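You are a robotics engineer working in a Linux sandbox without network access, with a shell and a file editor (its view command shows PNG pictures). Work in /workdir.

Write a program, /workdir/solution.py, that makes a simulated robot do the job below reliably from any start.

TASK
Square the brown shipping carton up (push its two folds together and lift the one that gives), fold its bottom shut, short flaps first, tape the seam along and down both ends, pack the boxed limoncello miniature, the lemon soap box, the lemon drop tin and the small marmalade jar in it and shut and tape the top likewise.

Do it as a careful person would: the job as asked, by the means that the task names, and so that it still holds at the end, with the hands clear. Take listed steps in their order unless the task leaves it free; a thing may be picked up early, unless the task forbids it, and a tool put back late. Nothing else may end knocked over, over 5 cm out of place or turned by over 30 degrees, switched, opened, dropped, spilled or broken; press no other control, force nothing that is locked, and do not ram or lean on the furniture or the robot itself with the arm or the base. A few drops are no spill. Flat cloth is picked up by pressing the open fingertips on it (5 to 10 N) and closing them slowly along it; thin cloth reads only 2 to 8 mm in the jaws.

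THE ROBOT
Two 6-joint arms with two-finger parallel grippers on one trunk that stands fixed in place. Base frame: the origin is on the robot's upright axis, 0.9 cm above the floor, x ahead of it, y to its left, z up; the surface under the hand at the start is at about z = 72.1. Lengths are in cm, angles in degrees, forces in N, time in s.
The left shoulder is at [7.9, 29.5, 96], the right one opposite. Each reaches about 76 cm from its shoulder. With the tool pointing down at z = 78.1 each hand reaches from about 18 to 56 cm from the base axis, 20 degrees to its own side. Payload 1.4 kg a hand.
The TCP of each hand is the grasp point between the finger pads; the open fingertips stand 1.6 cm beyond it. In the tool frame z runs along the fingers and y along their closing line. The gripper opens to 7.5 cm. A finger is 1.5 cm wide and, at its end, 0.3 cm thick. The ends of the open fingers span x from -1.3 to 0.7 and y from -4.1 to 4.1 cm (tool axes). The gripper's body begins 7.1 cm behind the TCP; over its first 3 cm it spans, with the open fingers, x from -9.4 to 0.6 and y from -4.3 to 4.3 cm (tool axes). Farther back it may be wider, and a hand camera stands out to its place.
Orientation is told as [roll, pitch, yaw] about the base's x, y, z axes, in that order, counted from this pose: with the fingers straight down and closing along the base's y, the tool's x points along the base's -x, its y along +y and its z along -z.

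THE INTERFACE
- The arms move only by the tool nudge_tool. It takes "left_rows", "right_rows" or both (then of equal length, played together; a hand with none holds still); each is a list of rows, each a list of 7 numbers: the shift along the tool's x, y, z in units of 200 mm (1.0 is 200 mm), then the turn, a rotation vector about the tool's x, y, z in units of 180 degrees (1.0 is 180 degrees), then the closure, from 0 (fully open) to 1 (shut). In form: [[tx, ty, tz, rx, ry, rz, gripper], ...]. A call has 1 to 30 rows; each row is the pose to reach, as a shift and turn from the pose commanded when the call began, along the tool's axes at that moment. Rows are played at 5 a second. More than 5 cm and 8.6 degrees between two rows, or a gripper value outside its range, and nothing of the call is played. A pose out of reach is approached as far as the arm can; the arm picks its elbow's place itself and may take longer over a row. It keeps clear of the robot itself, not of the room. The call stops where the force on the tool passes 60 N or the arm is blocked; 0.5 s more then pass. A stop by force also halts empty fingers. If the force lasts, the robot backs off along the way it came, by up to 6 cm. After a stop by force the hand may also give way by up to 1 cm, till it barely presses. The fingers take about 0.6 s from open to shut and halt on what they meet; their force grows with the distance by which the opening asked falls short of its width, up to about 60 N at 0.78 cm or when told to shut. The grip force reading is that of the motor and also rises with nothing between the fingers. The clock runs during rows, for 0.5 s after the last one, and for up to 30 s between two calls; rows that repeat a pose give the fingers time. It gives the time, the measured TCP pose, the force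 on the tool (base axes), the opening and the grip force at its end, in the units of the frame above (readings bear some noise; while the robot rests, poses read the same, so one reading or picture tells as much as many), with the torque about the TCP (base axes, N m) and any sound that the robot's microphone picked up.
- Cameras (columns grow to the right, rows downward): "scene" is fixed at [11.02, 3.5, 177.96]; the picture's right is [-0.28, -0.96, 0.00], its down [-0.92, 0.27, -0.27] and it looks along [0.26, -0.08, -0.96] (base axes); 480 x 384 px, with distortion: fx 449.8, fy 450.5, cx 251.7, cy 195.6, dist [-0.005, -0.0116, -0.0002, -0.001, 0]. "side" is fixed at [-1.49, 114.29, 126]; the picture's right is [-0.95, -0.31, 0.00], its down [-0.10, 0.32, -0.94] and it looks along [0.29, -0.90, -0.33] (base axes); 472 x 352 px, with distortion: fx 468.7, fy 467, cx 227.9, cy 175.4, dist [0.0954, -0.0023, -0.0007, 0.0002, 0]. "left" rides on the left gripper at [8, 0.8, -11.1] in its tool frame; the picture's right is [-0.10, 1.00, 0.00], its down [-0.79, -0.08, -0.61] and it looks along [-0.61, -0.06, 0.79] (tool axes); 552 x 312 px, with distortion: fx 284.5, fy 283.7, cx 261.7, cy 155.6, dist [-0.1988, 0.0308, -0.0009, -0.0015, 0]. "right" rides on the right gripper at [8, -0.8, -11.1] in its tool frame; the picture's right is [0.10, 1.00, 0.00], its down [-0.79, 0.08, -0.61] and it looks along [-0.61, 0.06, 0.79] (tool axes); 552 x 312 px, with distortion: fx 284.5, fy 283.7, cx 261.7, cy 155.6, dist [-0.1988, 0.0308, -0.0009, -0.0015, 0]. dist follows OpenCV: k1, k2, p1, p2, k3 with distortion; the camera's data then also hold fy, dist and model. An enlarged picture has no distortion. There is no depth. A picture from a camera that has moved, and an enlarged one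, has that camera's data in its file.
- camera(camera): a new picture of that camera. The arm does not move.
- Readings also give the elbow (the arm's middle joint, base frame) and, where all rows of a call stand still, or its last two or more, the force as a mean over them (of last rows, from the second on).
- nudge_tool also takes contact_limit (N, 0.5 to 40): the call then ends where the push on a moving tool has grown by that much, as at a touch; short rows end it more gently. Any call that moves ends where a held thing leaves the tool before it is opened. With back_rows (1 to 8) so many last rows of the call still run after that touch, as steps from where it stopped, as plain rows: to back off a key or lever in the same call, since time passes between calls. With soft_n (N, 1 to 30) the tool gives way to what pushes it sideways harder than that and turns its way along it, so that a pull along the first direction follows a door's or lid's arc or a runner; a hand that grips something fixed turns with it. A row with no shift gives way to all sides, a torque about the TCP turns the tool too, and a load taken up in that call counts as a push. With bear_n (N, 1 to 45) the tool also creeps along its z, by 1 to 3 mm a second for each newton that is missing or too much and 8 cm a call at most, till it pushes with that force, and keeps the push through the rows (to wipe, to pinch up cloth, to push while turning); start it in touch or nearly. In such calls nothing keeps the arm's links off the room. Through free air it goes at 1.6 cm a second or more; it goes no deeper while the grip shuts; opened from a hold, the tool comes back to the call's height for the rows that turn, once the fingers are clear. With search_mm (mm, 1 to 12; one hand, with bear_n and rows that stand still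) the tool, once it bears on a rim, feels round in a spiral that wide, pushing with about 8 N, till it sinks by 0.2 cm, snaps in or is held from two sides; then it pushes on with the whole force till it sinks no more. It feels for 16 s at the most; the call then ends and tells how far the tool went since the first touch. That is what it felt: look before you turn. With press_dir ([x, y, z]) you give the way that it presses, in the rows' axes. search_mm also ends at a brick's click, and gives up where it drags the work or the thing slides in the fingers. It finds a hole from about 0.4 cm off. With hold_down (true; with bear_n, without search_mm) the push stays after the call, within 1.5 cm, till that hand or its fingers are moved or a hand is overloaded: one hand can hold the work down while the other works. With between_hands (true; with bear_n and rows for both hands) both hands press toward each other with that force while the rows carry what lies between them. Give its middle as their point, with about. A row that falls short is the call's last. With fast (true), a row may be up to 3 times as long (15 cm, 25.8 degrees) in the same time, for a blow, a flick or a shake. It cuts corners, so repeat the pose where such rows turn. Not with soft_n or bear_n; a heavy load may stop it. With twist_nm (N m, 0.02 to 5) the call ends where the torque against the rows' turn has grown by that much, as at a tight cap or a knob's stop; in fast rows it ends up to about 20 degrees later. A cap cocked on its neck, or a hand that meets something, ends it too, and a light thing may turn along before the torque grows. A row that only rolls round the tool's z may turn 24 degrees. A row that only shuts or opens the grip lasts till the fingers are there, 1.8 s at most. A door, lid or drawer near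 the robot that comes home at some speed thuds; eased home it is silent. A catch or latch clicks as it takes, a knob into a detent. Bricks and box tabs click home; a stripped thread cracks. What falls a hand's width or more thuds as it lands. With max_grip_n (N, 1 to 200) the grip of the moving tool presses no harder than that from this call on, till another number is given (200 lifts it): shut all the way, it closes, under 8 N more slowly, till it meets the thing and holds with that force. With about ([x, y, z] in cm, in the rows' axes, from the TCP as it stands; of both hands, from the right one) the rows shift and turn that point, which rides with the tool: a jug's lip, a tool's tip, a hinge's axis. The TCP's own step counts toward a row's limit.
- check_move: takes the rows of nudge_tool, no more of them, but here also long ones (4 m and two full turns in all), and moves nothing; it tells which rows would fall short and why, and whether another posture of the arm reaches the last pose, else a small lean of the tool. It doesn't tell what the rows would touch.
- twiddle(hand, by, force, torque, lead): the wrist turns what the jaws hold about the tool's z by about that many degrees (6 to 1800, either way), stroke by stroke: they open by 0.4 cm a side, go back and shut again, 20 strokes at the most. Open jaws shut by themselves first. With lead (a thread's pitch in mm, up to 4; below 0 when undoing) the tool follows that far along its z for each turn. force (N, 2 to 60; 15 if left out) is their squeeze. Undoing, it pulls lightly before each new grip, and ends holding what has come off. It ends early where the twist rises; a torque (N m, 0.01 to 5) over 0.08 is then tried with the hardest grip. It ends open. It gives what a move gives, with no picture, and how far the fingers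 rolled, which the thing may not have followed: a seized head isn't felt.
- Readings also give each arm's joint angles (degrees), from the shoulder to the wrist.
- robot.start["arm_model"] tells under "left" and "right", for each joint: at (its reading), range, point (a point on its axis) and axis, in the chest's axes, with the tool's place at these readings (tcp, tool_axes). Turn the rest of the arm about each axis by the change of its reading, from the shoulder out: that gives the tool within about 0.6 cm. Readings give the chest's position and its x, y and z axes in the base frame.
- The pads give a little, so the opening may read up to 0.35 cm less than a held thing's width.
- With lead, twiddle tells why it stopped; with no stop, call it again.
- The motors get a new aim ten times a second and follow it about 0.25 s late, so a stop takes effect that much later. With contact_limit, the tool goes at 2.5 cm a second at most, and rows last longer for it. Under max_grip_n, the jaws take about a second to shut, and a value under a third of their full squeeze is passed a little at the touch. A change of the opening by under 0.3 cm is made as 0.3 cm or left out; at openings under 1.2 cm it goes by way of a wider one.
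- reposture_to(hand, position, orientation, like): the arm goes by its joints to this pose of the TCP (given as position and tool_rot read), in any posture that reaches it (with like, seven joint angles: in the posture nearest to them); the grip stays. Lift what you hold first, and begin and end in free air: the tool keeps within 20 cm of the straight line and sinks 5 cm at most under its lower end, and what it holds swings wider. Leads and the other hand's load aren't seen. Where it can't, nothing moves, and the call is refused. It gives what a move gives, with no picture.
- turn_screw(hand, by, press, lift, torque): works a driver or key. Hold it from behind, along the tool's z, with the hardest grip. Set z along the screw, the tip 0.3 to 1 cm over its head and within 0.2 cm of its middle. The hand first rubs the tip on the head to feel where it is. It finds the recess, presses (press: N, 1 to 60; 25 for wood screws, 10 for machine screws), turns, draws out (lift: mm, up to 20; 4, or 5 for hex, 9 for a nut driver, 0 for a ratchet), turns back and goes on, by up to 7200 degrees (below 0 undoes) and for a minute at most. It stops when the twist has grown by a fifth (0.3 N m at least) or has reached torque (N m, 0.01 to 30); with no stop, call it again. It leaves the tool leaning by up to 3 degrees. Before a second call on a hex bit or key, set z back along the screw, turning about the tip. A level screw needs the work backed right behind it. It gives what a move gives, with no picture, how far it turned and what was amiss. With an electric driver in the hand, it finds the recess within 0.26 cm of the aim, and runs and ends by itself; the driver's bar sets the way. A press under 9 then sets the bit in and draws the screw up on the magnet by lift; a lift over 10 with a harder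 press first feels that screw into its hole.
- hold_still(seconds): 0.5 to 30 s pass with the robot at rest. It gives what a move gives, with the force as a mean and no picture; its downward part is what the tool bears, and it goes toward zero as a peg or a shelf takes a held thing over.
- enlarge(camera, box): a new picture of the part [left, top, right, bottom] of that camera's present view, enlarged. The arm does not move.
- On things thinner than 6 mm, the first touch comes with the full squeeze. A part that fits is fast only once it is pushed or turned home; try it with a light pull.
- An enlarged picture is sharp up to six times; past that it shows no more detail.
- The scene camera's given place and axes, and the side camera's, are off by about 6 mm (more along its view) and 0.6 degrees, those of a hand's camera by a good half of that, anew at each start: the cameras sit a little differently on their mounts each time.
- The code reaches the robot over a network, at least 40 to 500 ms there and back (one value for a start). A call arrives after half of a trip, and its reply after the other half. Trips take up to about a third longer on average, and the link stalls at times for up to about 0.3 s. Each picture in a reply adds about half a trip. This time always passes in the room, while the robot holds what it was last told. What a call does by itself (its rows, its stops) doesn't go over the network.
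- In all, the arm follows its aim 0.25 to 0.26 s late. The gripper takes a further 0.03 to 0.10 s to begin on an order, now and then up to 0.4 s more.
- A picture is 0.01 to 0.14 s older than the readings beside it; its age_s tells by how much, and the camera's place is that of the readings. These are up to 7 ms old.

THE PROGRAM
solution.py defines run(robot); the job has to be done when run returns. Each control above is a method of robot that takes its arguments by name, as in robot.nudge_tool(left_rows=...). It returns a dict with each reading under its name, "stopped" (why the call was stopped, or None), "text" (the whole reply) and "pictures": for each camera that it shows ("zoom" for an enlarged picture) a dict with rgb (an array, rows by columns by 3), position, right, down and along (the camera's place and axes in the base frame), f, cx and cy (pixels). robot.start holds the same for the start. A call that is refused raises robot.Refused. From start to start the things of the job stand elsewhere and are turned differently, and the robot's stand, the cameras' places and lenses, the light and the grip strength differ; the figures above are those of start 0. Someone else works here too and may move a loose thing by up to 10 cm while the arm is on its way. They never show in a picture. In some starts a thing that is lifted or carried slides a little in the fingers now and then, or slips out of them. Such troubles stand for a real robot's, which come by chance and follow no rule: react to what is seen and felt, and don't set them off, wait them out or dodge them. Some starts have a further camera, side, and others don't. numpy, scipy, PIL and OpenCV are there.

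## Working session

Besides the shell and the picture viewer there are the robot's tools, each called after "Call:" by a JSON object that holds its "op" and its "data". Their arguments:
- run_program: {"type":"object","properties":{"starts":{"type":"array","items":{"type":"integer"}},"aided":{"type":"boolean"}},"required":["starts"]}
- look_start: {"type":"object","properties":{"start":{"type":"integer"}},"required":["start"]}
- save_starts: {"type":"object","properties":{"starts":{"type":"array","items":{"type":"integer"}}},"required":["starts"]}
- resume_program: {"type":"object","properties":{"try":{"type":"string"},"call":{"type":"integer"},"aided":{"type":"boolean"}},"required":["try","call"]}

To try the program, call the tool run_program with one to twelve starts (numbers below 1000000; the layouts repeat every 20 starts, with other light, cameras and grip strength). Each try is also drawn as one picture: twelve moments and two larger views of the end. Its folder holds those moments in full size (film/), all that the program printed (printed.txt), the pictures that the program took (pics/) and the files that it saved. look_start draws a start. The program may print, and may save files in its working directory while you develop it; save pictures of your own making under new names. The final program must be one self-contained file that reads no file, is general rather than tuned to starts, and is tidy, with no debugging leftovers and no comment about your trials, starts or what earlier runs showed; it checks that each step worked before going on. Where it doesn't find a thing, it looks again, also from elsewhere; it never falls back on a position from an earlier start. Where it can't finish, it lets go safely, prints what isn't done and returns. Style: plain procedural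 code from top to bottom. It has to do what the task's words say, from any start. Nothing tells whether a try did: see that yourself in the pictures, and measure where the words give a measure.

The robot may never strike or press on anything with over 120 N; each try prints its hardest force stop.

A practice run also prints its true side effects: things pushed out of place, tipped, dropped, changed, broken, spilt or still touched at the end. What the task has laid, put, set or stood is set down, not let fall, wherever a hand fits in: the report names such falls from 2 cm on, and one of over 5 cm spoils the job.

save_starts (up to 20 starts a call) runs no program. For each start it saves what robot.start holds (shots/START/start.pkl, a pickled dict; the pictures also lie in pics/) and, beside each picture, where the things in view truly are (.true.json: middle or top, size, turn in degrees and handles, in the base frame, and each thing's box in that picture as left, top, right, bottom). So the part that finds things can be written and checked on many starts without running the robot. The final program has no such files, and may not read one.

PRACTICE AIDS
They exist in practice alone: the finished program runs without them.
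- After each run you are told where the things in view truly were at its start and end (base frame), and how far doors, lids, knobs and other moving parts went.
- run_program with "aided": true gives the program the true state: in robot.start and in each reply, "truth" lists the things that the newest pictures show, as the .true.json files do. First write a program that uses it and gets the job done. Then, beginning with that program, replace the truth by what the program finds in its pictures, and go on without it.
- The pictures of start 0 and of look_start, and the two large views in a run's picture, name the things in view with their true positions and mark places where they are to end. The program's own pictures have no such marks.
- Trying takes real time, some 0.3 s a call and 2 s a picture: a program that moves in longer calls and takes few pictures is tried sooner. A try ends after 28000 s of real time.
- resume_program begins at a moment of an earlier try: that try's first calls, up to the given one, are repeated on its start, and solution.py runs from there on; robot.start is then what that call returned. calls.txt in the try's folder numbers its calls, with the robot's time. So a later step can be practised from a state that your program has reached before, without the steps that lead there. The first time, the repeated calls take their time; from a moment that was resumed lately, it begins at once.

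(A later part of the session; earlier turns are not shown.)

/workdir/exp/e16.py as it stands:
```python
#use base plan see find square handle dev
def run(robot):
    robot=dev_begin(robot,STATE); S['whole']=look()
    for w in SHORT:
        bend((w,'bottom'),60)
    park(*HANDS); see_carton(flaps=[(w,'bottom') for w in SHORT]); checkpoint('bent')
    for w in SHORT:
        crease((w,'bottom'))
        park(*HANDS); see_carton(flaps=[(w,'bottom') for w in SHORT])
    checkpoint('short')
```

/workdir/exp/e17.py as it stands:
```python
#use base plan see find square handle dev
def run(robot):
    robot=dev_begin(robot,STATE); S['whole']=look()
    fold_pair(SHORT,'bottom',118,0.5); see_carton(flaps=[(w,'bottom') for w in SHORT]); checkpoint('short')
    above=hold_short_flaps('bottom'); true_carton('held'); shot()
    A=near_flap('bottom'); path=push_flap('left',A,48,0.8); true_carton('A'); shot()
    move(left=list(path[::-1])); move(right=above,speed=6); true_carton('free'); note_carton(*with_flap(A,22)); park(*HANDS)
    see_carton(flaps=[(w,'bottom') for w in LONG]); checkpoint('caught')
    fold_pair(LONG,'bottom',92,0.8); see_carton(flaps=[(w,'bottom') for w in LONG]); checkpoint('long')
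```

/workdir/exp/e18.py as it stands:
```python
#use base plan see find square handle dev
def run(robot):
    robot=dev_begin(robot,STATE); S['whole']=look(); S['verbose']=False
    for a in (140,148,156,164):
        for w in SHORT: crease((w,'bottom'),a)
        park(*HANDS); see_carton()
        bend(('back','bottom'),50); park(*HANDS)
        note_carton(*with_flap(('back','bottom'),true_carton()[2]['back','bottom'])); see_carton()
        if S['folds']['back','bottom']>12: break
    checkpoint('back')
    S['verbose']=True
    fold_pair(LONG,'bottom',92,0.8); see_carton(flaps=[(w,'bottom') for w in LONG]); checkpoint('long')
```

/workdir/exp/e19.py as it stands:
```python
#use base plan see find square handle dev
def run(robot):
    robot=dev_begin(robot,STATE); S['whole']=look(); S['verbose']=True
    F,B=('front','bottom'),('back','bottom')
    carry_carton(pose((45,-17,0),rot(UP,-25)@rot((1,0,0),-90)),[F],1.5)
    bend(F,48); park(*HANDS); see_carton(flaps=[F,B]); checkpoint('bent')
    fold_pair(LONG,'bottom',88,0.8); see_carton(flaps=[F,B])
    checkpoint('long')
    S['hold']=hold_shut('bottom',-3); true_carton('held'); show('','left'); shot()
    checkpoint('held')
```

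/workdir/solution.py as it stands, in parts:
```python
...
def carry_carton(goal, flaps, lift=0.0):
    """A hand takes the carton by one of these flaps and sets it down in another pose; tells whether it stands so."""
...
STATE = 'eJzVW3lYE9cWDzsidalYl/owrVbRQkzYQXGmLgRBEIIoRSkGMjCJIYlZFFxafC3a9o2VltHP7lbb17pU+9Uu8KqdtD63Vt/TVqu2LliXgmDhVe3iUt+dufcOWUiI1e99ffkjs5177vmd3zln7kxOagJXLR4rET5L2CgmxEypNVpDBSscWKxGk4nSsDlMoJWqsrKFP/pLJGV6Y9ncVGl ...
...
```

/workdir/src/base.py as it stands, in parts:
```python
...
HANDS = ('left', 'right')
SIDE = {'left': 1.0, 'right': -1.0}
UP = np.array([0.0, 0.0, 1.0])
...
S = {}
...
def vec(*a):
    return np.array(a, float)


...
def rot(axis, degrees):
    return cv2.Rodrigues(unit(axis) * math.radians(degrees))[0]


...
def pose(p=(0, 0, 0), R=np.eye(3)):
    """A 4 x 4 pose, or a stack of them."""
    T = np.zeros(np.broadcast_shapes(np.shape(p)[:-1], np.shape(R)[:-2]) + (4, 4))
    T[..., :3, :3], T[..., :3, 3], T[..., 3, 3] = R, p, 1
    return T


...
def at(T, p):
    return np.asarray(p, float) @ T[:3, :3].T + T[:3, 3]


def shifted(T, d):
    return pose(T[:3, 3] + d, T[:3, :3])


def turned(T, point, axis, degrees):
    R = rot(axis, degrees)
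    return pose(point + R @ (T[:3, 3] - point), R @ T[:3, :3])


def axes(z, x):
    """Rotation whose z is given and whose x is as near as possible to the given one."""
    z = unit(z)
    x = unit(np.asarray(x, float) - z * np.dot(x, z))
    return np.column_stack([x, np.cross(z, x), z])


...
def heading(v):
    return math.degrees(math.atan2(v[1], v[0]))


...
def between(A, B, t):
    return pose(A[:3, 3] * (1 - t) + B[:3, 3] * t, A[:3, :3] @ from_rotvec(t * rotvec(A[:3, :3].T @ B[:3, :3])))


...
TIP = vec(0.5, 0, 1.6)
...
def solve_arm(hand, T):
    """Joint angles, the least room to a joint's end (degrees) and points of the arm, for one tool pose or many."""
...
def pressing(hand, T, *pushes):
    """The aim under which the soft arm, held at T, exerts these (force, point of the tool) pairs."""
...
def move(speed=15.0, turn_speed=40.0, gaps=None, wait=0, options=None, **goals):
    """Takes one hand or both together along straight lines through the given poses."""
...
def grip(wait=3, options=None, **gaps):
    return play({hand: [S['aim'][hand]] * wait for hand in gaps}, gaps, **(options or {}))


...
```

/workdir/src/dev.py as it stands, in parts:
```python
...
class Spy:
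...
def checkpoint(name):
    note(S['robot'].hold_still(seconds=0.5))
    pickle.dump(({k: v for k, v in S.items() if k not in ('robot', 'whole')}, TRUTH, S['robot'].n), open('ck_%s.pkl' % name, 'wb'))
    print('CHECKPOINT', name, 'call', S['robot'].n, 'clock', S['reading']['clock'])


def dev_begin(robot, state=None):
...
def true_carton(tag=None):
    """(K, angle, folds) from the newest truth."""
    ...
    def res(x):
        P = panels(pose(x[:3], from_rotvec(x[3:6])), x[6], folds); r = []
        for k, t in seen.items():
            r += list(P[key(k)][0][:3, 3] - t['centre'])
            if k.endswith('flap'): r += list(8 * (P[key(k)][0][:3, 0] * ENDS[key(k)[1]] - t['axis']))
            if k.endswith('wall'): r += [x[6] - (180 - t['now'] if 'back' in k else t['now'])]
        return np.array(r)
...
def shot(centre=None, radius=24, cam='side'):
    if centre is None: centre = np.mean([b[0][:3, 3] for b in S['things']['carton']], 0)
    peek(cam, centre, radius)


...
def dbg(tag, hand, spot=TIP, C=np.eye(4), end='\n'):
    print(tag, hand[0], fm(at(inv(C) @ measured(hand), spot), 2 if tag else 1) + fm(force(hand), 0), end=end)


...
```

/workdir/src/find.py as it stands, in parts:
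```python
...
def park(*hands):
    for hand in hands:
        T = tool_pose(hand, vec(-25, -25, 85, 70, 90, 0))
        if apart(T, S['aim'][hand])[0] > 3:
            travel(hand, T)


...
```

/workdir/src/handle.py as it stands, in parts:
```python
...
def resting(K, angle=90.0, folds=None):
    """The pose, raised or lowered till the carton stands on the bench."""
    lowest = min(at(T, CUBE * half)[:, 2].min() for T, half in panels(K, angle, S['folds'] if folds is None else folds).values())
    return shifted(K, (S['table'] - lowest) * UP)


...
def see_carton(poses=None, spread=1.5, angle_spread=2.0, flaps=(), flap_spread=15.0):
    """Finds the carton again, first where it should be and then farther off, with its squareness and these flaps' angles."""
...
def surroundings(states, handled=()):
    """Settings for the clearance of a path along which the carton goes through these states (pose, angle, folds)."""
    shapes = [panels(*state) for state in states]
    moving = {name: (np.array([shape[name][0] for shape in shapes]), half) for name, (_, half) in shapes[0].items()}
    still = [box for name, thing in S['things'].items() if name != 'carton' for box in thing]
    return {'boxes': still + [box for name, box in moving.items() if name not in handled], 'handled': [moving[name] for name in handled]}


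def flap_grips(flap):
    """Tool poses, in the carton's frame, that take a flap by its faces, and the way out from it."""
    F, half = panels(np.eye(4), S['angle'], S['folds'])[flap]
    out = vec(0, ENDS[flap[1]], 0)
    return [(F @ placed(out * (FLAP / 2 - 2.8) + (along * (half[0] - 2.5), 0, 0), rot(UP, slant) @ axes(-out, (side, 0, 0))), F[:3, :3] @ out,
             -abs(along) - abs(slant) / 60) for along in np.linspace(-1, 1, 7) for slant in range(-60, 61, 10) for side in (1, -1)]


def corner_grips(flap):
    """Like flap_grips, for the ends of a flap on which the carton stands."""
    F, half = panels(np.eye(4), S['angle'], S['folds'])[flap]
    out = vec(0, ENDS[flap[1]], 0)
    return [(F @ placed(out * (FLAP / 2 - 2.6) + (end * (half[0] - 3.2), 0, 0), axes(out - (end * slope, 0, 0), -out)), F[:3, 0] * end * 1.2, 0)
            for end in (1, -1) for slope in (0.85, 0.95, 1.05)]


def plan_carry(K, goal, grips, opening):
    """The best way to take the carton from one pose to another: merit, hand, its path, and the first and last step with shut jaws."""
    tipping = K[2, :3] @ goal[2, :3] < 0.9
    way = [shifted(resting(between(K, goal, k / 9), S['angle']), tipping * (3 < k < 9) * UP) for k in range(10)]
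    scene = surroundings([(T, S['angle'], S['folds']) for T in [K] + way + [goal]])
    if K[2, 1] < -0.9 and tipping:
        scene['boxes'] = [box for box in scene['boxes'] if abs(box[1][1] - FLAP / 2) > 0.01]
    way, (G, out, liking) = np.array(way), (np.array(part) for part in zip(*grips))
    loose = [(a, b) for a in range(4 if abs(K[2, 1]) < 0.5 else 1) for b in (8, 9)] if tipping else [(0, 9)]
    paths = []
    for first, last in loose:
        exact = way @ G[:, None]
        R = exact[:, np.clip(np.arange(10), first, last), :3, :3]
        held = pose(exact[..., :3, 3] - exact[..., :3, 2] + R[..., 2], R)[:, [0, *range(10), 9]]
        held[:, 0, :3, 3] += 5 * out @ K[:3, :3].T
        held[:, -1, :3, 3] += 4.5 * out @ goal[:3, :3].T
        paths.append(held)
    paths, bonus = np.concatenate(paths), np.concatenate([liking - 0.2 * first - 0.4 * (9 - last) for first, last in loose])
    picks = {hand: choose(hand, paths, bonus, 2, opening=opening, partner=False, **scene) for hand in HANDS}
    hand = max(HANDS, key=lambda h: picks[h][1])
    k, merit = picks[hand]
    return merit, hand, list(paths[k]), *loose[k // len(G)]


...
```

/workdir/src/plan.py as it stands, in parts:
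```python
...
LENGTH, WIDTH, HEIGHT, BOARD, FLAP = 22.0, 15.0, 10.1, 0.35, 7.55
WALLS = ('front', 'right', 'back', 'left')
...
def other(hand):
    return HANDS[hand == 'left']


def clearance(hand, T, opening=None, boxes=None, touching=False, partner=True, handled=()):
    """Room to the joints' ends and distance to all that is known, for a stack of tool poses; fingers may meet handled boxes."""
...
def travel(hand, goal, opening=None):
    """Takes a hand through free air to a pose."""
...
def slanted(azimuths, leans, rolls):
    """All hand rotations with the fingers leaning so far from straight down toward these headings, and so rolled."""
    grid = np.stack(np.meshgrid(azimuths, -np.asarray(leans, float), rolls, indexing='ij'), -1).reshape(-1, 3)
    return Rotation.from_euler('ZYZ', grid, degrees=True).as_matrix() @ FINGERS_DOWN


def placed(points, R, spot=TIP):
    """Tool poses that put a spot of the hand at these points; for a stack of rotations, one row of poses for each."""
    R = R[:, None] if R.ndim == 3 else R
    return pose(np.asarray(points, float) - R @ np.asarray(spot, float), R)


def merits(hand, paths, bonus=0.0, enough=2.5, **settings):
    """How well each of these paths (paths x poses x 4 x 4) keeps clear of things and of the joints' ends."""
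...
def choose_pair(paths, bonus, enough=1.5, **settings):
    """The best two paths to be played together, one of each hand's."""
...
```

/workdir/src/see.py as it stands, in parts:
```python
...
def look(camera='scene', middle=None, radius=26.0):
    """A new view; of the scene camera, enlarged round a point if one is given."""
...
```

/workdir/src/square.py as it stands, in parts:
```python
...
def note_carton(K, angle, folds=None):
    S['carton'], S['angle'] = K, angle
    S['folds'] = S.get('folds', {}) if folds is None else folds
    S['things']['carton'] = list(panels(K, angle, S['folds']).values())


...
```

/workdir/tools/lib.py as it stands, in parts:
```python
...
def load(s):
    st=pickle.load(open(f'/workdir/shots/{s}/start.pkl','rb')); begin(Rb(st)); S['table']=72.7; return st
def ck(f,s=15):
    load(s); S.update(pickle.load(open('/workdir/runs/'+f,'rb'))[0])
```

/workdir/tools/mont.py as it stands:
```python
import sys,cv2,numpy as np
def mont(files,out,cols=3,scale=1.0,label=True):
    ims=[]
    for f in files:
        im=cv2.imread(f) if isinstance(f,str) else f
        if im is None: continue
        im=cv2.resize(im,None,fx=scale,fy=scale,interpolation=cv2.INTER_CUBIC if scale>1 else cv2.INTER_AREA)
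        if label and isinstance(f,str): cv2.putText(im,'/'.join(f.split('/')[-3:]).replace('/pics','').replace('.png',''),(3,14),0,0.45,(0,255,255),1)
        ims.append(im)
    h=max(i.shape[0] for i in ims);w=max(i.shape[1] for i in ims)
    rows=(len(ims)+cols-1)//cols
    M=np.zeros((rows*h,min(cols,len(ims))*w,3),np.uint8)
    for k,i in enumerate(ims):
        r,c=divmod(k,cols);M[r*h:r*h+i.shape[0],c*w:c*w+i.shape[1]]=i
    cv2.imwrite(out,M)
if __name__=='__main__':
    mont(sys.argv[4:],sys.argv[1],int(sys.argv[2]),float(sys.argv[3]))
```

```bash
cd /workdir && cat src/dev.py tools/build.py tools/dry.py tools/lib.py tools/last.py tools/film.py; sed -n '/^def carry_carton/,/^def flap_point/p' runs/050_start15/solution.py
```

```text
# ---------------------------------------------------------------- development aids
import pickle, time, os
np.set_printoptions(precision=2, suppress=True, linewidth=200)
TRUTH = {}


class Spy:
    def __init__(self, robot):
        self.r = robot; self.start = robot.start; self.Refused = robot.Refused; self.n = 0; self.log = []
        self.keep(robot.start)
    def keep(self, reply):
        for t in reply.get('truth') or []:
            TRUTH[t['name'].replace('brown shipping ', '')] = dict(t, call=self.n)
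    def __getattr__(self, name):
        def call(**k):
            self.n += 1
            reply = getattr(self.r, name)(**k)
            self.keep(reply)
            if 'left_position' in reply and 'aim' in S:
                self.log.append((self.n, {k: v for k, v in reply.items() if k not in ('pictures', 'text')}, dict(S['aim'])))
                if len(self.log) % 5 == 0 or 'out of reach' in reply['text']: pickle.dump(self.log, open('log.pkl', 'wb'))
            if name in ('nudge_tool', 'hold_still', 'reposture_to'):
                extra = [l for l in reply['text'].split('\n') if not l.startswith(('clock', 'left_', 'right_', 'chest', 'left joints', 'right joints'))]
                if extra: print('   [%d]' % self.n, ' | '.join(extra))
            return reply
        return call


def show(tag, *hands):
    for h in hands or HANDS:
        M, A = measured(h), S['aim'][h]
        print('[%d] %s %s' % (S['robot'].n, tag, h[0]), fm(M[:3, 3]), 'err', fm(M[:3, 3] - A[:3, 3]), 'rot', fm(rotvec(M[:3, :3] @ A[:3, :3].T), 0), 'F', fm(force(h), 0), 'gap', gap(h))


def raw_project(c, P):
    d = np.asarray(P, float) - c['position']
    z = d @ c['along']
    return vec(c['cx'] + c['f'] * (d @ c['right']) / z, c['cy'] + c['f'] * (d @ c['down']) / z), z


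def peek(cam, centre, radius):
    c = S['cams'][cam]
    (u, v), z = raw_project(c, centre)
    h, w = c['shape']
    a = min(c['f'] * radius / z, w / 2); b = a * h / w
    u = np.clip(u, a, w - a); v = np.clip(v, b, h - b)
    return S['robot'].enlarge(camera=cam, box=[int(u - a), int(v - b), int(u + a), int(v + b)])['pictures']['zoom']


def tstate(tag='', gun=False):
    n = S['robot'].n
    out = []
    for k, t in TRUTH.items():
        if t['call'] != n: continue
        if k == 'carton' or (gun and k == 'blue tape gun'): out.append('%s %s yaw %g tilt %s' % (k, fm(t['centre']), t.get('yaw'), t.get('tilt')))
        elif 'now' in t and abs(t['now']) > 1.0 and k not in ('carton back wall',): out.append('%s=%g' % (''.join(w[0] if i else w[:2] for i, w in enumerate(k.split()[1:3])), t['now']))
    print('[%d] %s truth:' % (n, tag), '; '.join(out))


def checkpoint(name):
    note(S['robot'].hold_still(seconds=0.5))
    pickle.dump(({k: v for k, v in S.items() if k not in ('robot', 'whole')}, TRUTH, S['robot'].n), open('ck_%s.pkl' % name, 'wb'))
    print('CHECKPOINT', name, 'call', S['robot'].n, 'clock', S['reading']['clock'])


def dev_begin(robot, state=None):
    spy = Spy(robot)
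    if state and robot.start['clock'] > 0:
        import base64, zlib
        s, t, n = pickle.loads(zlib.decompress(base64.b64decode(state)))
        S.clear(); S.update(s); TRUTH.update(t); spy.n = n; S['robot'] = spy
        note(robot.start)
    else:
        begin(spy)
        S['cams'] = {k: dict({a: b for a, b in p.items() if a != 'rgb'}, shape=p['rgb'].shape[:2]) for k, p in robot.start['pictures'].items()}
    return spy


def carton0():
    t = TRUTH['carton']
    return pose([t['centre'][0], t['centre'][1], t['foot_top_z'][0]], rot(UP, t['yaw']))


def tip(p, R, off=(0, 0, 1.6)):
    return pose(np.asarray(p, float) - R @ np.asarray(off, float), R)


def chk(hand, Ts):
    r = [solve_arm(hand, T) for T in (Ts if isinstance(Ts, list) else [Ts])]
    k = int(np.argmin([a[1] for a in r]))
    if r[k][1] < 3: print('!! reach', hand, k, r[k][0], round(r[k][1], 1))
    return Ts


def fm(v, n=1):
    return '(' + ' '.join('%.*f' % (n, a) for a in np.ravel(v)) + ')'


def lean(d, t):
    return unit(d) * math.sin(math.radians(t)) - UP * math.cos(math.radians(t))





def gun0():
    t = TRUTH['blue tape gun']
    return pose([t['centre'][0], t['centre'][1], t['foot_top_z'][0]], rot(UP, t['yaw'])) @ pose((3.8, 0.93, 0))


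def true_carton(tag=None):
    """(K, angle, folds) from the newest truth."""
    n = max(t['call'] for k, t in TRUTH.items() if k.startswith('carton ') and 'now' in t)
    seen = {k: t for k, t in TRUTH.items() if t['call'] == n and k.startswith('carton') and 'centre' in t and 'leaflet' not in k}
    folds = {tuple(k.split()[1:3]): t['now'] for k, t in TRUTH.items() if k.endswith('flap')}
    key = lambda k: 'front' if k == 'carton' else k.split()[1] if k.endswith('wall') else tuple(k.split()[1:3])
    def res(x):
        P = panels(pose(x[:3], from_rotvec(x[3:6])), x[6], folds); r = []
        for k, t in seen.items():
            r += list(P[key(k)][0][:3, 3] - t['centre'])
            if k.endswith('flap'): r += list(8 * (P[key(k)][0][:3, 0] * ENDS[key(k)[1]] - t['axis']))
            if k.endswith('wall'): r += [x[6] - (180 - t['now'] if 'back' in k else t['now'])]
        return np.array(r)
    c = np.mean([t['centre'] for t in seen.values()], 0); best = None
    for R in Rotation.create_group('O'):
        s = optimize.least_squares(res, np.r_[c, np.degrees(R.as_rotvec()), 60], max_nfev=40)
        if best is None or s.cost < best.cost: best = s
        if best.cost < 0.3: break
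    x = best.x; K = pose(x[:3], from_rotvec(x[3:6]))
    if 'carton' not in S: S['things']['carton'] = list(panels(K, x[6], folds).values())
    if tag is not None:
        print('[%d] %s carton' % (S['robot'].n, tag), fm(x[:3]), 'e az %.0f z %.2f' % (heading(K[:3, 0]), K[2, 0]), 'fz %.2f nz %.2f' % (K[2, 1], K[2, 2]), 'ang %.1f' % x[6], 'cost %.2f' % best.cost if best.cost > .3 else '',
              ' '.join('%s%s=%.0f' % (key(k)[0][0], key(k)[1][0], t['now']) for k, t in seen.items() if k.endswith('flap') and abs(t['now']) > 1))
    return K, x[6], folds


def shot(centre=None, radius=24, cam='side'):
    if centre is None: centre = np.mean([b[0][:3, 3] for b in S['things']['carton']], 0)
    peek(cam, centre, radius)


def true_things():
    S['table'] = TRUTH['carton']['foot_top_z'][0] if 'carton' in TRUTH else TRUTH['carton left wall']['centre'][2] - 0.8
    for k, t in TRUTH.items():
        if 'size' in t and 'centre' in t and k != 'carton': S['things'][k] = [(pose(t['centre'], rot(UP, t['yaw'])), np.array(t['size']) / 2)]
    S['verbose'] = True


def dbg(tag, hand, spot=TIP, C=np.eye(4), end='\n'):
    print(tag, hand[0], fm(at(inv(C) @ measured(hand), spot), 2 if tag else 1) + fm(force(hand), 0), end=end)


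def dbg_choice(hand, path, settings):
    if S.get('verbose'):
        room, free = clearance(hand, path, **settings)
        print('   choose', hand[0], 'free %.1f room %.0f' % (free.min(), room.min()), 'z', fm(path[-1, :3, 2], 2), 'q', fm(solve_arm(hand, path[-1])[0], 0))


def fl():
    return ' '.join('%s%s=%.0f' % (k.split()[1][0], k.split()[2][0], t['now']) for k, t in sorted(TRUTH.items()) if k.endswith('flap') and abs(t['now']) > 2 and t['call'] >= S['robot'].n - 1)


def inspect(hand, target, normal, far=(18, 30)):
    q = np.random.default_rng(0).uniform((-60, -30, 25, -80, 10, -110), (85, 90, 160, 80, 170, 110), (400000, 6))
    T = tool_pose(hand, q)
    sight = target - T[:, :3, 3] - T[:, :3, :3] @ vec(8, 0, -11.1)
    d = np.linalg.norm(sight, axis=1)
    good = ((T[:, :3, :3] @ unit((-0.42, 0, 0.9)) * sight).sum(1) > 0.985 * d) & (d > far[0]) & (d < far[1])
    T, m = T[good], -(sight @ normal / d)[good]
    m[clearance(hand, T)[1] < 3.5] = -9
    travel(hand, T[np.argmax(m)], 7.5); look(hand)
"""build.py exp/x.py [checkpoint.pkl]: solution.py = library + experiment"""
import sys,base64,zlib,re
exp=open(sys.argv[1]).read()
m=re.match(r'#use (.*)',exp)
parts=m.group(1).split() if m else ['base','dev']
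out=''.join(open(f'/workdir/src/{p}.py').read()+'\n' for p in parts)
state=repr(base64.b64encode(zlib.compress(open(sys.argv[2],'rb').read())).decode()) if len(sys.argv)>2 else 'None'
out+=f'STATE = {state}\n'+exp
compile(out,'solution.py','exec')
open('/workdir/solution.py','w').write(out)
"""dry.py START: plays solution.py against an ideal stand-in robot to catch reach errors and typos."""
import sys,pickle,runpy,json,glob,numpy as np,os
s=int(sys.argv[1]); G=runpy.run_path('/workdir/solution.py'); G=G['run'].__globals__
st=pickle.load(open(f'/workdir/shots/{s}/start.pkl','rb'))
st['truth']=[t for f in glob.glob(f'/workdir/shots/{s}/pics/*.true.json') for t in json.load(open(f))['things']]
def reply():
    r=dict(st);r['truth']=[];r['text']='clock'
    for h in ('left','right'):
        T=G['S']['sent'][h]; r[h+'_position']=list(T[:3,3]); r[h+'_tool_rot']=list(G['Rotation'].from_matrix(T[:3,:3]@G['FINGERS_DOWN']).as_euler('xyz',degrees=True)); r[h+'_finger_gap']=G['S']['gap'][h]
    return r
class R:
    start=st
    class Refused(Exception):pass
    def __getattr__(self,n):
        def c(**k):
            r=reply(); r['pictures']=dict(st['pictures'],zoom=st['pictures']['scene']); return r
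        return c
if G.get('STATE'):
    import base64,zlib
    R.start=dict(pickle.loads(zlib.decompress(base64.b64decode(G['STATE'])))[0]['reading'])
os.chdir('/tmp'); G['adjust']=lambda K,*a:K; G['fit_edges']=lambda m,g,*a:(np.array(g,float),1,None); G['true_carton']=lambda *a:(G['S']['carton'],90,G['S']['folds'])
if len(sys.argv)<3: G['print']=lambda *a,**k:None
G['run'](R()); print('dry ok')
import sys,os
sys.path.insert(0,'/workdir/tools')
from mont import mont
for _p in os.environ.get('PARTS','base plan see find square handle tape dev').split(): exec(compile(open(f'/workdir/src/{_p}.py').read(),_p,'exec'))
def draw(view,boxes,camera=None,im=None,col=None):
    im=view['rgb'][:,:,::-1].astype(np.uint8).copy() if im is None else im
    camera=view['pose'] if camera is None else camera
    w,l,n,c=edge_marks(view,camera,boxes)
    if len(w):
        for p,k in zip(project(view,mark_places(boxes,w,l),camera)[0],np.abs(c).argmax(1)): cv2.circle(im,tuple((p*8).round().astype(int)),6,col or [(0,0,255),(0,255,0),(255,0,0)][k],-1,cv2.LINE_AA,3)
    cv2.drawContours(im,cv2.findContours(view['hidden'],cv2.RETR_LIST,cv2.CHAIN_APPROX_NONE)[0],-1,(255,255,0),1)
    return im
class Rb:
    def __init__(s,st): s.start=st
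def load(s):
    st=pickle.load(open(f'/workdir/shots/{s}/start.pkl','rb')); begin(Rb(st)); S['table']=72.7; return st
def ck(f,s=15):
    load(s); S.update(pickle.load(open('/workdir/runs/'+f,'rb'))[0])
import sys,glob
sys.path.insert(0,'/workdir/tools');from mont import mont
d=sorted(glob.glob('/workdir/runs/*'),key=lambda s:int(s.split('/')[-1].split('_')[0]))[-1]
cols=int(sys.argv[1]) if len(sys.argv)>1 else 4
sc=float(sys.argv[2]) if len(sys.argv)>2 else 1
fs=[f for f in sorted(glob.glob(d+'/pics/*.png')) if '/000_' not in f]
if len(sys.argv)>3: fs=eval('fs['+sys.argv[3]+']')
if fs: mont(fs,'/workdir/view/a.png',cols,sc)
print(d,len(fs))
import sys,glob
sys.path.insert(0,'/workdir/tools');from mont import mont
d=sorted(glob.glob('/workdir/runs/*'),key=lambda s:int(s.split('/')[-1].split('_')[0]))[-1] if len(sys.argv)<5 else glob.glob('/workdir/runs/%s*'%sys.argv[4])[0]
fs=eval('sorted(glob.glob(d+"/film/*"))['+sys.argv[3]+']')
mont(fs,'/workdir/view/a.png',int(sys.argv[1]),float(sys.argv[2]))
def carry_carton(goal, flaps, lift=0.0):
    """A hand takes the carton by one of these flaps and sets it down in another pose; tells whether it stands so."""
    K, goal, opening = S['carton'], resting(goal, S['angle']), 6.5
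    way = [shifted(resting(between(K, goal, k / 9), S['angle']), lift * (3 < k < 9) * UP) for k in range(10)]
    scene = surroundings([(T, S['angle'], S['folds']) for T in [K] + way + [goal]])
    paths, bonus, loose = [], [], []
    for G, out, liking in [g for flap in flaps for g in flap_grips(flap)]:
        for first, last in [(0, 9)] if K[2, :3] @ goal[2, :3] > 0.9 else [(a, b) for a in range(4) for b in (8, 9)]:
            held = [placed(at(T @ G, (0, 0, -1)), (way[np.clip(k, first, last)] @ G)[:3, :3], (0, 0, -1)) for k, T in enumerate(way)]
            paths.append([shifted(held[0], 5 * K[:3, :3] @ out)] + held + [shifted(held[-1], 4.5 * goal[:3, :3] @ out)])
            bonus.append(liking - 0.2 * first + 0.4 * last)
            loose.append((first, last))
    picks = {hand: choose(hand, np.array(paths), np.array(bonus), 2, opening=opening, partner=False, **scene) for hand in HANDS}
    hand = max(HANDS, key=lambda h: picks[h][1])
    path, (first, last) = paths[picks[hand][0]], loose[picks[hand][0]]
    park(other(hand))
    travel(hand, path[0], opening)
    move(speed=6, **{hand: path[1]})
    move(speed=8, **{hand: path[1:first + 2]})
    grip(wait=5, **{hand: 0})
    for T in path[first + 2:last + 2]:
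        move(speed=10, turn_speed=25, **{hand: T})
    grip(**{hand: opening})
    move(speed=8, **{hand: path[-2:]})
    note_carton(goal, S['angle'])
    park(hand)
    see_carton(poses=[goal, resting(pose(goal[:3, 3], K[:3, :3]))], angle_spread=4)
    return S['carton'][2, :3] @ goal[2, :3] > 0.9


def flap_point(flap, angle, along, radius, off=0.3):
```

```bash
cd /workdir && python - <<'E'
import pickle
L=pickle.load(open('tools/lay.pkl','rb'))
print(type(L)); x=L[0]; print(type(x)); 
for k,v in (x.items() if hasattr(x,'items') else enumerate(x)): print(k, str(v)[:150])
E
cat tools/maps.py; ls view
```

```text
<class 'dict'>
<class 'dict'>
T {'carton': {'name': 'brown shipping carton', 'centre': [35.2, -8.7, 72.3], 'size': [22.0, 10.1, 0.4], 'yaw': -103.0, 'tilt': 0, 'foot_top_z': [72.1, 7
yaw -103.0
ctr [35.21267131 -8.71029523 72.1       ]
import pickle,sys,json,glob
exec(open('/workdir/src/base.py').read())
sys.path.insert(0,'tools');from mont import mont
ims=[];LAY={}
for s in range(20):
    st=pickle.load(open(f'shots/{s}/start.pkl','rb'));c=st['pictures']['scene']
    T={}
    for f in glob.glob(f'/workdir/shots/{s}/pics/*.true.json'):
        for t in json.load(open(f))['things']: T[t['name'].replace('brown shipping ','')]=t
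    lw=T['carton left wall']; ax=np.array(lw['axis']); yaw=heading(-ax)-90
    if 'carton' in T: yaw=T['carton']['yaw']
    ctr=np.array(lw['centre'])+3.5*toward(yaw); ctr[2]-=0.8
    LAY[s]=dict(T=T,yaw=yaw,ctr=ctr)
    k=3.0
    X,Y=np.meshgrid(95-np.arange(int(95*k))/k,60-np.arange(int(155*k))/k,indexing='ij')
    d=np.stack([X,Y,X*0+ctr[2]],-1)-c['position'];z=d@c['along'];a=d@c['right']/z;b=d@c['down']/z;r=a*a+b*b;g=1+c['dist'][0]*r+c['dist'][1]*r*r
    im=cv2.remap(c['rgb'][:,:,::-1].copy(),(c['cx']+c['f']*a*g).astype('f'),(c['cy']+c['fy']*b*g).astype('f'),cv2.INTER_LINEAR)
    P=lambda p:(int((60-p[1])*k),int((95-p[0])*k))
    for y in (30,-30):
        cv2.circle(im,P((6,y)),int(53*k),(0,255,0),1)
    cv2.circle(im,P((6,30)),int(70*k),(0,255,255),1)
    C=pose(ctr,rot(UP,yaw));cv2.polylines(im,[np.array([P(at(C,(x,y,0))) for x,y in((-11,-12.5),(26,-12.5),(26,12.5),(-11,12.5))])],False,(0,0,255),1)
    cv2.circle(im,P(at(C,(7,-12.5,0))),4,(0,0,255),-1)
    cv2.putText(im,str(s),(3,20),0,0.7,(255,255,0),2);ims.append(im)
    print(s,round(yaw),np.round(at(C,(7.5,0,0))),end='; ')
mont(ims,'view/a.png',4);pickle.dump(LAY,open('tools/lay.pkl','wb'))
a.png
b.png
```

```bash
cd /workdir && cat > /tmp/f1.py <<'E'
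exec(open('/workdir/tools/lib.py').read())
ck('048_start15/ck_taped.pkl'); S['verbose']=False
print(S['table'], list(S['things']), S['folds'])
S['things']={}
folds={(w,'bottom'):90 for w in WALLS}; S['folds']=folds
def best(hand,K,sgn,lift,opening=4.5):
    e=K[:3,0]; inward=e*(1 if hand=='left' else -1)
    phis=np.linspace(0,180,13)
    way=[shifted(resting(turned(K,K[:3,3],e,sgn*p),90,folds),lift*UP*(0<p<180)) for p in phis]
    sc=surroundings([(W,90,folds) for W in way])
    betas=np.arange(-60,61,10); res=[]
    for r0 in range(0,360,15):
        R0=rot(inward,r0)@axes(inward,UP)
        P=np.array([[placed(W[:3,3]-11*inward,rot(e,sgn*p)@R0@rot((0,1,0),b)) for W,p in zip(way,phis)] for b in betas])
        room,free=clearance(hand,P,opening,touching=True,partner=False,**sc)
        m=np.minimum(np.minimum(free,room/6),3)
        q=solve_arm(hand,P)[0]
        v=m[:,0]
        for k in range(1,13):
            ok=(np.abs(q[:,k][:,None]-q[:,k-1][None]).max(-1)<45)&(np.abs(betas[:,None]-betas[None])<=20)
            v=np.minimum(np.where(ok,v[None],-99).max(1),m[:,k])
        res.append((v.max(),r0))
    return max(res)
for az in (-90,-75,-60,-45):
  for c in ((42,-15),(48,-15),(54,-15),(48,-5),(48,-25)):
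    K=resting(pose((*c,0),rot(UP,az)@rot((1,0,0),-90)),90,folds)
    print(az,c,[' '.join('%.1f/%d'%best(h,K,sgn,3) for h in HANDS) for sgn in (1,-1)])
E
time python /tmp/f1.py
```

```text
71.33533664191259 ['boxed limoncello miniature', 'lemon soap box', 'lemon drop tin', 'small marmalade jar', 'terracotta tile', 'folded blue t-shirt', 'carton', 'leaflet', 'gun'] {('left', 'bottom'): 83.8, ('right', 'bottom'): 83.8, ('back', 'bottom'): 90, ('front', 'bottom'): 90}
-90 (42, -15) ['0.6/45 -4.8/90', '0.6/225 -4.0/285']
-90 (48, -15) ['1.0/60 -7.0/120', '1.4/240 -6.7/270']
-90 (54, -15) ['1.4/45 -8.7/60', '1.3/225 -7.8/240']
-90 (48, -5) ['0.7/45 -5.4/75', '0.8/210 -5.2/270']
-90 (48, -25) ['1.3/60 -9.6/120', '1.2/240 -9.1/255']
-75 (42, -15) ['-1.4/45 -8.2/105', '-2.0/300 -8.2/330']
-75 (48, -15) ['-0.1/60 -10.4/75', '-0.4/285 -9.0/240']
-75 (54, -15) ['0.9/60 -10.9/75', '1.1/285 -11.0/270']
-75 (48, -5) ['-0.1/45 -8.8/60', '-0.9/210 -7.9/240']
-75 (48, -25) ['0.2/60 -10.9/165', '1.0/285 -10.8/285']
-60 (42, -15) ['-2.2/60 -10.5/150', '-2.9/300 -10.5/330']
-60 (48, -15) ['-0.6/60 -11.7/90', '-1.2/270 -11.3/345']
-60 (54, -15) ['-0.1/60 -17.2/75', '0.1/285 -17.2/345']
-60 (48, -5) ['-2.0/45 -10.9/75', '-1.9/270 -10.7/255']
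-60 (48, -25) ['0.6/75 -14.3/90', '0.7/285 -14.1/345']
-45 (42, -15) ['-3.0/60 -11.5/165', '-2.4/300 -11.2/330']
-45 (48, -15) ['-1.4/90 -16.9/75', '-1.4/300 -16.9/345']
-45 (54, -15) ['-0.2/90 -22.8/45', '-0.1/270 -22.4/345']
-45 (48, -5) ['-1.4/90 -16.7/75', '-1.4/270 -16.6/345']
-45 (48, -25) ['-0.8/75 -18.3/45', '0.7/285 -17.7/210']
real	0m29.185s
user	0m28.890s
sys	0m0.468s
```

```bash
cd /workdir && python - <<'E'
import re
p='src/handle.py'; s=open(p).read()
a=s.index('def corner_grips'); b=s.index('def plan_carry')
s=s[:a]+s[b:]
s=s.replace("""    if K[2, 1] < -0.9 and tipping:
        scene['boxes'] = [box for box in scene['boxes'] if abs(box[1][1] - FLAP / 2) > 0.01]
""","")
s=s.replace('''def flap_point(flap, angle''','''def carry_carton(goals, flaps):
    """A hand takes the carton by one of these flaps and sets it down in one of these poses; tells whether it stands so."""
    K, opening = S['carton'], 6.5
    grips = [g for flap in flaps for g in flap_grips(flap)]
    plans = [(*plan_carry(K, resting(goal, S['angle']), grips, opening), resting(goal, S['angle'])) for goal in goals]
    merit, hand, path, first, last, goal = max(plans, key=lambda plan: plan[0])
    print('   carry', hand, '%.1f' % merit, first, last)  #dev
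    park(other(hand))
    travel(hand, path[0], opening)
    move(speed=6, **{hand: path[1:first + 2]})
    grip(wait=5, **{hand: 0})
    for T in path[first + 2:last + 2]:
        move(speed=10, turn_speed=25, **{hand: T})
    grip(**{hand: opening})
    move(speed=8, **{hand: path[-2:]})
    note_carton(goal, S['angle'])
    park(hand)
    see_carton(poses=[goal, resting(pose(goal[:3, 3], K[:3, :3]))], angle_spread=4)
    return S['carton'][2, :3] @ goal[2, :3] > 0.9


def lay_carton(goal):
    """Fingertips clasp the end walls off their middle, lift the carton till it hangs aslant, and lower it on to its side."""
    K, goal = S['carton'], resting(goal)
    upper = np.sign(goal[2, 2])
    edge, grasp = vec(0, HEIGHT / 2 + FLAP, -upper * WIDTH / 2), vec(0, -1.5, upper * 5)
    way = []
    for turn, slide, rise in [(0, 0, 0), (0.15, 0.1, 0.3), (0.3, 0.4, 0.8), (0.47, 1, 1), (0.6, 1, 0.3), (0.7, 1, 0), (0.8, 1, 0), (0.9, 1, 0), (1, 1, -0.3)]:
        way.append(placed((1 - slide) * at(K, edge) + slide * at(goal, edge) + rise * UP, between(K, goal, turn)[:3, :3], edge))
    way, off = [K] + way + [goal], [3] + [0] * len(way) + [3]
    turns = slanted(range(0, 360, 15), (20, 30, 40, 50, 60, 70), range(0, 360, 20))
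    paths = {hand: placed([at(T, grasp - (SIDE[hand] * (LENGTH / 2 + d), 0, 0)) for T, d in zip(way, off)], turns) for hand in HANDS}
    bonus = {hand: 2 * SIDE[hand] * turns[:, :, 2] @ K[:3, 0] for hand in HANDS}
    paths = choose_pair(paths, bonus, opening=0.1, touching=True, **surroundings([(T, S['angle'], S['folds']) for T in way]))
    for hand in HANDS:
        travel(hand, paths[hand][0], 0.1)
    clasp = {hand: [pressing(hand, H, (9 * SIDE[hand] * T[:3, 0] + 0.5 * UP, TIP)) for H, T in zip(paths[hand], way)] for hand in HANDS}
    move(speed=4, wait=2, **{hand: [paths[hand][1], clasp[hand][1]] for hand in HANDS})
    for h in HANDS: dbg('clasp', h, TIP, K)  #dev
    for k in range(2, 10): move(speed=6, **{hand: clasp[hand][k] for hand in HANDS}); shot(); true_carton(str(k))  #dev
    move(speed=5, **{hand: list(paths[hand][-2:]) for hand in HANDS})
    note_carton(goal, S['angle'])
    park(*HANDS)
    see_carton(poses=[goal, resting(pose(goal[:3, 3], K[:3, :3]))])
    return S['carton'][2, :3] @ goal[2, :3] > 0.9


def flap_point(flap, angle''')
open(p,'w').write(s)
E
cat > /tmp/f2.py <<'E'
exec(open('/workdir/tools/lib.py').read())
ck('048_start15/ck_taped.pkl'); S['verbose']=False
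print(S['carton'])
S['things']={}
folds={(w,'bottom'):90 for w in WALLS}; S['folds']=folds
for az in (-60,-45,-35,-24):
  for c in ((42,-15),(47,-15),(52,-15),(47,-5),(47,-25)):
    out=[]
    for sg in (1,-1):
      K=resting(pose((*c,0),rot(UP,az)@rot((1,0,0),-90)),90,folds)
      L=resting(turned(K,K[:3,3],K[:3,0],sg*90)); L=shifted(L,-3*L[:3,1])
      G=resting(turned(K,K[:3,3],K[:3,0],sg*179.9))
      fl_=('back' if L[2,2]>0 else 'front','top')
      r=plan_carry(L,G,flap_grips(fl_),6.5)
      out.append('top az %.0f: %.1f %s %d %d'%(heading(L[:3,1]),r[0],r[1][0],r[3],r[4]))
    print(az,c,out)
E
time python /tmp/f2.py
```

```text
[[  0.92   0.     0.4   45.8 ]
 [ -0.4    0.     0.92 -17.45]
 [  0.    -1.     0.    83.94]
 [  0.     0.     0.     1.  ]]
-60 (42, -15) ['top az 30: 0.9 l 0 9', 'top az -150: 0.6 l 3 9']
-60 (47, -15) ['top az 30: 0.4 l 0 9', 'top az -150: 0.5 l 2 9']
-60 (52, -15) ['top az 30: -4.9 l 0 9', 'top az -150: 0.7 l 2 9']
-60 (47, -5) ['top az 30: 0.6 l 0 9', 'top az -150: 1.2 l 2 9']
-60 (47, -25) ['top az 30: -1.0 l 1 9', 'top az -150: 1.4 r 2 8']
-45 (42, -15) ['top az 45: 1.6 l 0 9', 'top az -135: 1.2 r 2 8']
-45 (47, -15) ['top az 45: 1.5 l 0 9', 'top az -135: 1.2 r 2 8']
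-45 (52, -15) ['top az 45: 1.1 l 0 9', 'top az -135: 0.8 l 1 9']
-45 (47, -5) ['top az 45: 1.3 l 0 9', 'top az -135: 1.2 l 2 9']
-45 (47, -25) ['top az 45: 0.5 l 0 9', 'top az -135: 1.5 r 2 9']
-35 (42, -15) ['top az 55: 1.4 l 1 9', 'top az -125: 1.5 r 2 8']
-35 (47, -15) ['top az 55: 1.5 l 0 9', 'top az -125: 1.3 r 2 8']
-35 (52, -15) ['top az 55: 1.2 l 0 9', 'top az -125: 1.0 r 2 8']
-35 (47, -5) ['top az 55: 1.4 l 0 9', 'top az -125: 1.2 l 1 9']
-35 (47, -25) ['top az 55: -0.2 l 0 8', 'top az -125: 1.7 r 1 9']
-24 (42, -15) ['top az 66: 1.3 l 1 9', 'top az -114: 1.7 r 2 9']
-24 (47, -15) ['top az 66: 0.9 l 1 9', 'top az -114: 1.6 r 1 9']
-24 (52, -15) ['top az 66: 0.8 l 0 9', 'top az -114: 1.2 r 2 9']
-24 (47, -5) ['top az 66: 1.5 l 1 9', 'top az -114: 0.9 r 2 8']
-24 (47, -25) ['top az 66: 0.1 r 3 9', 'top az -114: 1.7 r 2 9']
real	0m5.646s
user	0m5.350s
sys	0m0.444s
```

```bash
cd /workdir && cat > exp/f1.py <<'E'
#use base plan see find square handle tape dev
def run(robot):
    robot=dev_begin(robot,STATE); S['whole']=look()
    K=see_carton()
    L=resting(turned(K,K[:3,3],K[:3,0],-90)); L=shifted(L,-3*L[:3,1])
    print(lay_carton(L)); true_carton('laid'); checkpoint('laid')
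    G=pose((47,-15,0),rot(UP,-45)@rot((1,0,0),90))
    print(carry_carton([G],[('back' if L[2,2]>0 else 'front','top')])); true_carton('flipped'); shot(); checkpoint('flipped')
E
python tools/build.py exp/f1.py runs/048_start15/ck_taped.pkl && python tools/dry.py 15 v
```

```text
   seen (45.8 -17.5 83.9) az -23 (88.4) share 1.00 wide 0.0
   choose l free 2.0 room 36 z (0.81 -0.47 -0.34) q (69 34 131 -50 127 -44)
   choose r free -1.0 room 3 z (0.22 0.84 -0.50) q (-7 77 34 54 31 46)
clasp l (-8.79 -4.11 -4.28)(0 -0 -1)
clasp r (8.00 -1.62 -4.26)(0 -0 0)
   seen (47.0 -14.7 79.2) az -23 (88.4) share 1.00 wide 0.0
True
CHECKPOINT laid call 374 clock 0.0
   choose l free -0.2 room -43 z (0.61 -0.61 -0.50) q (39 36 89 -4 85 -3)
   choose r free 2.6 room 15 z (0.34 -0.10 -0.94) q (24 44 55 65 103 67)
   carry right 1.3 1 8
   seen (47.0 -15.0 77.0) az -45 (88.4) share 1.00 wide 0.0
True
CHECKPOINT flipped call 390 clock 0.0
dry ok
```

```bash
cd /workdir && cat > /tmp/f3.py <<'E'
exec(open('/workdir/tools/lib.py').read())
ck('048_start15/ck_taped.pkl'); S['verbose']=False
S['things']={}
folds={(w,'bottom'):90 for w in WALLS}; S['folds']=folds
def test(K,goal):
    upper = np.sign(goal[2, 2])
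    edge, grasp = vec(0, HEIGHT / 2 + FLAP, -upper * WIDTH / 2), vec(0, -1.5, upper * 5)
    way = []
    for turn, slide, rise in [(0, 0, 0), (0.15, 0.1, 0.3), (0.3, 0.4, 0.8), (0.47, 1, 1), (0.7, 1, 0),  (1, 1, -0.3)]:
        way.append(placed((1 - slide) * at(K, edge) + slide * at(goal, edge) + rise * UP, between(K, goal, turn)[:3, :3], edge))
    way, off = [K] + way + [goal], [2] + [0] * len(way) + [2]
    turns = slanted(range(0, 360, 15), (20, 30, 40, 50, 60, 70), range(0, 360, 20))
    out=[]
    for hand in HANDS:
        P=placed([at(T, grasp - (SIDE[hand] * (LENGTH / 2 + d), 0, 0)) for T, d in zip(way, off)], turns)
        sc=surroundings([(T, 90, folds) for T in way])
        m=merits(hand,P,0,3,opening=0.1,touching=True,partner=False,**sc); k=m.argmax()
        room,free=clearance(hand,P[k],0.1,touching=True,partner=False,**sc)
        out.append('%.1f/%.0f into %.0f'%(free.min(),room.min(),math.degrees(math.asin(SIDE[hand]*turns[k][:,2]@K[:3,0]))))
    return ' | '.join(out)
for az in (-70,-55,-45,-35):
  for c in ((40,-15),(44,-15),(48,-15),(44,-5),(44,-25)):
      K=resting(pose((*c,0),rot(UP,az)@rot((1,0,0),-90)),90,folds); out=[]
      for sg in (1,-1):
        L=resting(turned(K,K[:3,3],K[:3,0],sg*90)); L=shifted(L,-3*L[:3,1]); out.append(test(K,L))
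      print(az,c,out)
E
time python /tmp/f3.py
```

```text
-70 (40, -15) ['2.9/18 into 62 | 3.1/18 into 50', '2.9/22 into 62 | 2.7/20 into 45']
-70 (44, -15) ['3.1/29 into 69 | 3.1/18 into 50', '3.1/31 into 69 | 2.7/21 into 45']
-70 (48, -15) ['3.1/34 into 69 | 2.1/17 into 50', '3.1/33 into 69 | 2.5/15 into 45']
-70 (44, -5) ['3.4/25 into 69 | 3.1/18 into 50', '3.1/25 into 69 | 3.2/25 into 54']
-70 (44, -25) ['3.1/28 into 69 | 1.8/18 into 37', '3.1/26 into 69 | 1.7/17 into 34']
-55 (40, -15) ['2.6/22 into 62 | 1.8/18 into 37', '2.6/23 into 62 | 1.7/18 into 34']
-55 (44, -15) ['2.9/22 into 62 | 1.8/18 into 37', '2.9/25 into 62 | 1.7/18 into 34']
-55 (48, -15) ['3.1/20 into 69 | 1.4/7 into 37', '3.3/21 into 69 | 1.4/10 into 37']
-55 (44, -5) ['2.6/20 into 60 | 2.1/14 into 50', '2.6/20 into 60 | 2.2/15 into 45']
-55 (44, -25) ['2.9/32 into 62 | 0.7/18 into 23', '2.9/34 into 62 | 0.7/7 into 23']
-45 (40, -15) ['2.2/23 into 54 | 1.2/18 into 28', '2.2/24 into 54 | 1.0/7 into 27']
-45 (44, -15) ['2.5/22 into 54 | 1.2/18 into 28', '2.7/20 into 65 | 0.9/15 into 26']
-45 (48, -15) ['3.1/24 into 65 | 0.4/9 into 28', '3.1/25 into 65 | 0.8/4 into 28']
-45 (44, -5) ['2.2/16 into 57 | 1.2/19 into 28', '2.2/17 into 57 | 1.5/10 into 42']
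-45 (44, -25) ['2.5/33 into 54 | -0.4/18 into 14', '2.7/30 into 65 | -0.4/9 into 14']
-35 (40, -15) ['1.6/22 into 46 | 0.5/4 into 26', '1.7/26 into 52 | 0.5/5 into 22']
-35 (44, -15) ['2.5/27 into 58 | 0.2/18 into 19', '2.5/23 into 58 | 0.2/8 into 19']
-35 (48, -15) ['3.1/26 into 68 | -0.3/5 into 19', '3.1/24 into 68 | -0.3/5 into 19']
-35 (44, -5) ['2.5/12 into 58 | 0.5/9 into 33', '2.0/16 into 52 | 0.5/8 into 33']
-35 (44, -25) ['2.5/36 into 58 | -1.1/3 into 15', '2.5/33 into 58 | -1.2/51 into -16']
real	0m23.347s
user	0m22.760s
sys	0m0.784s
```

```bash
cd /workdir && grep -h "heard" runs/04[6-9]*/printed.txt | cut -c1-150; python - <<'E'
import pickle
L=pickle.load(open('runs/047_start15/log.pkl','rb'))
print(set(k for n,r,a in L for k in r))
print([r.get('heard') for n,r,a in L if r.get('heard')])
E
cat exp/e16.py exp/e17.py exp/e18.py exp/e19.py | grep -v '^#use\|def run\|dev_begin'
```

```text
   [297] heard: rip
   [299] heard: rip
   [308] heard: rip, rip
   [309] heard: rip, rip
   [310] heard: rip
   [311] heard: rip
   [322] heard: snap
   [326] heard: rip, rip
{'right_joint angles', 'left_position', 'left_finger_gap', 'right_mean force', 'left_torque', 'left_elbow', 'clock', "left joints allow a turn about the tool's z of", 'left_force', 'right_elbow', 'right_finger_gap', "right joints allow a turn about the tool's z of", 'chest axes', 'chest position', 'heard', 'right_tool_rot', 'left_finger_force', 'stopped', 'right_force', 'right_position', 'right_torque', 'right_finger_force', 'left_tool_rot', 'left_mean force', 'truth', 'left_joint angles'}
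['rip, rip', 'rip, rip', 'rip', 'rip', 'snap']
    for w in SHORT:
        bend((w,'bottom'),60)
    park(*HANDS); see_carton(flaps=[(w,'bottom') for w in SHORT]); checkpoint('bent')
    for w in SHORT:
        crease((w,'bottom'))
        park(*HANDS); see_carton(flaps=[(w,'bottom') for w in SHORT])
    checkpoint('short')
    fold_pair(SHORT,'bottom',118,0.5); see_carton(flaps=[(w,'bottom') for w in SHORT]); checkpoint('short')
    above=hold_short_flaps('bottom'); true_carton('held'); shot()
    A=near_flap('bottom'); path=push_flap('left',A,48,0.8); true_carton('A'); shot()
    move(left=list(path[::-1])); move(right=above,speed=6); true_carton('free'); note_carton(*with_flap(A,22)); park(*HANDS)
    see_carton(flaps=[(w,'bottom') for w in LONG]); checkpoint('caught')
    fold_pair(LONG,'bottom',92,0.8); see_carton(flaps=[(w,'bottom') for w in LONG]); checkpoint('long')
    for a in (140,148,156,164):
        for w in SHORT: crease((w,'bottom'),a)
        park(*HANDS); see_carton()
        bend(('back','bottom'),50); park(*HANDS)
        note_carton(*with_flap(('back','bottom'),true_carton()[2]['back','bottom'])); see_carton()
        if S['folds']['back','bottom']>12: break
    checkpoint('back')
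    S['verbose']=True
    fold_pair(LONG,'bottom',92,0.8); see_carton(flaps=[(w,'bottom') for w in LONG]); checkpoint('long')
    F,B=('front','bottom'),('back','bottom')
    carry_carton(pose((45,-17,0),rot(UP,-25)@rot((1,0,0),-90)),[F],1.5)
    bend(F,48); park(*HANDS); see_carton(flaps=[F,B]); checkpoint('bent')
    fold_pair(LONG,'bottom',88,0.8); see_carton(flaps=[F,B])
    checkpoint('long')
    S['hold']=hold_shut('bottom',-3); true_carton('held'); show('','left'); shot()
    checkpoint('held')
```

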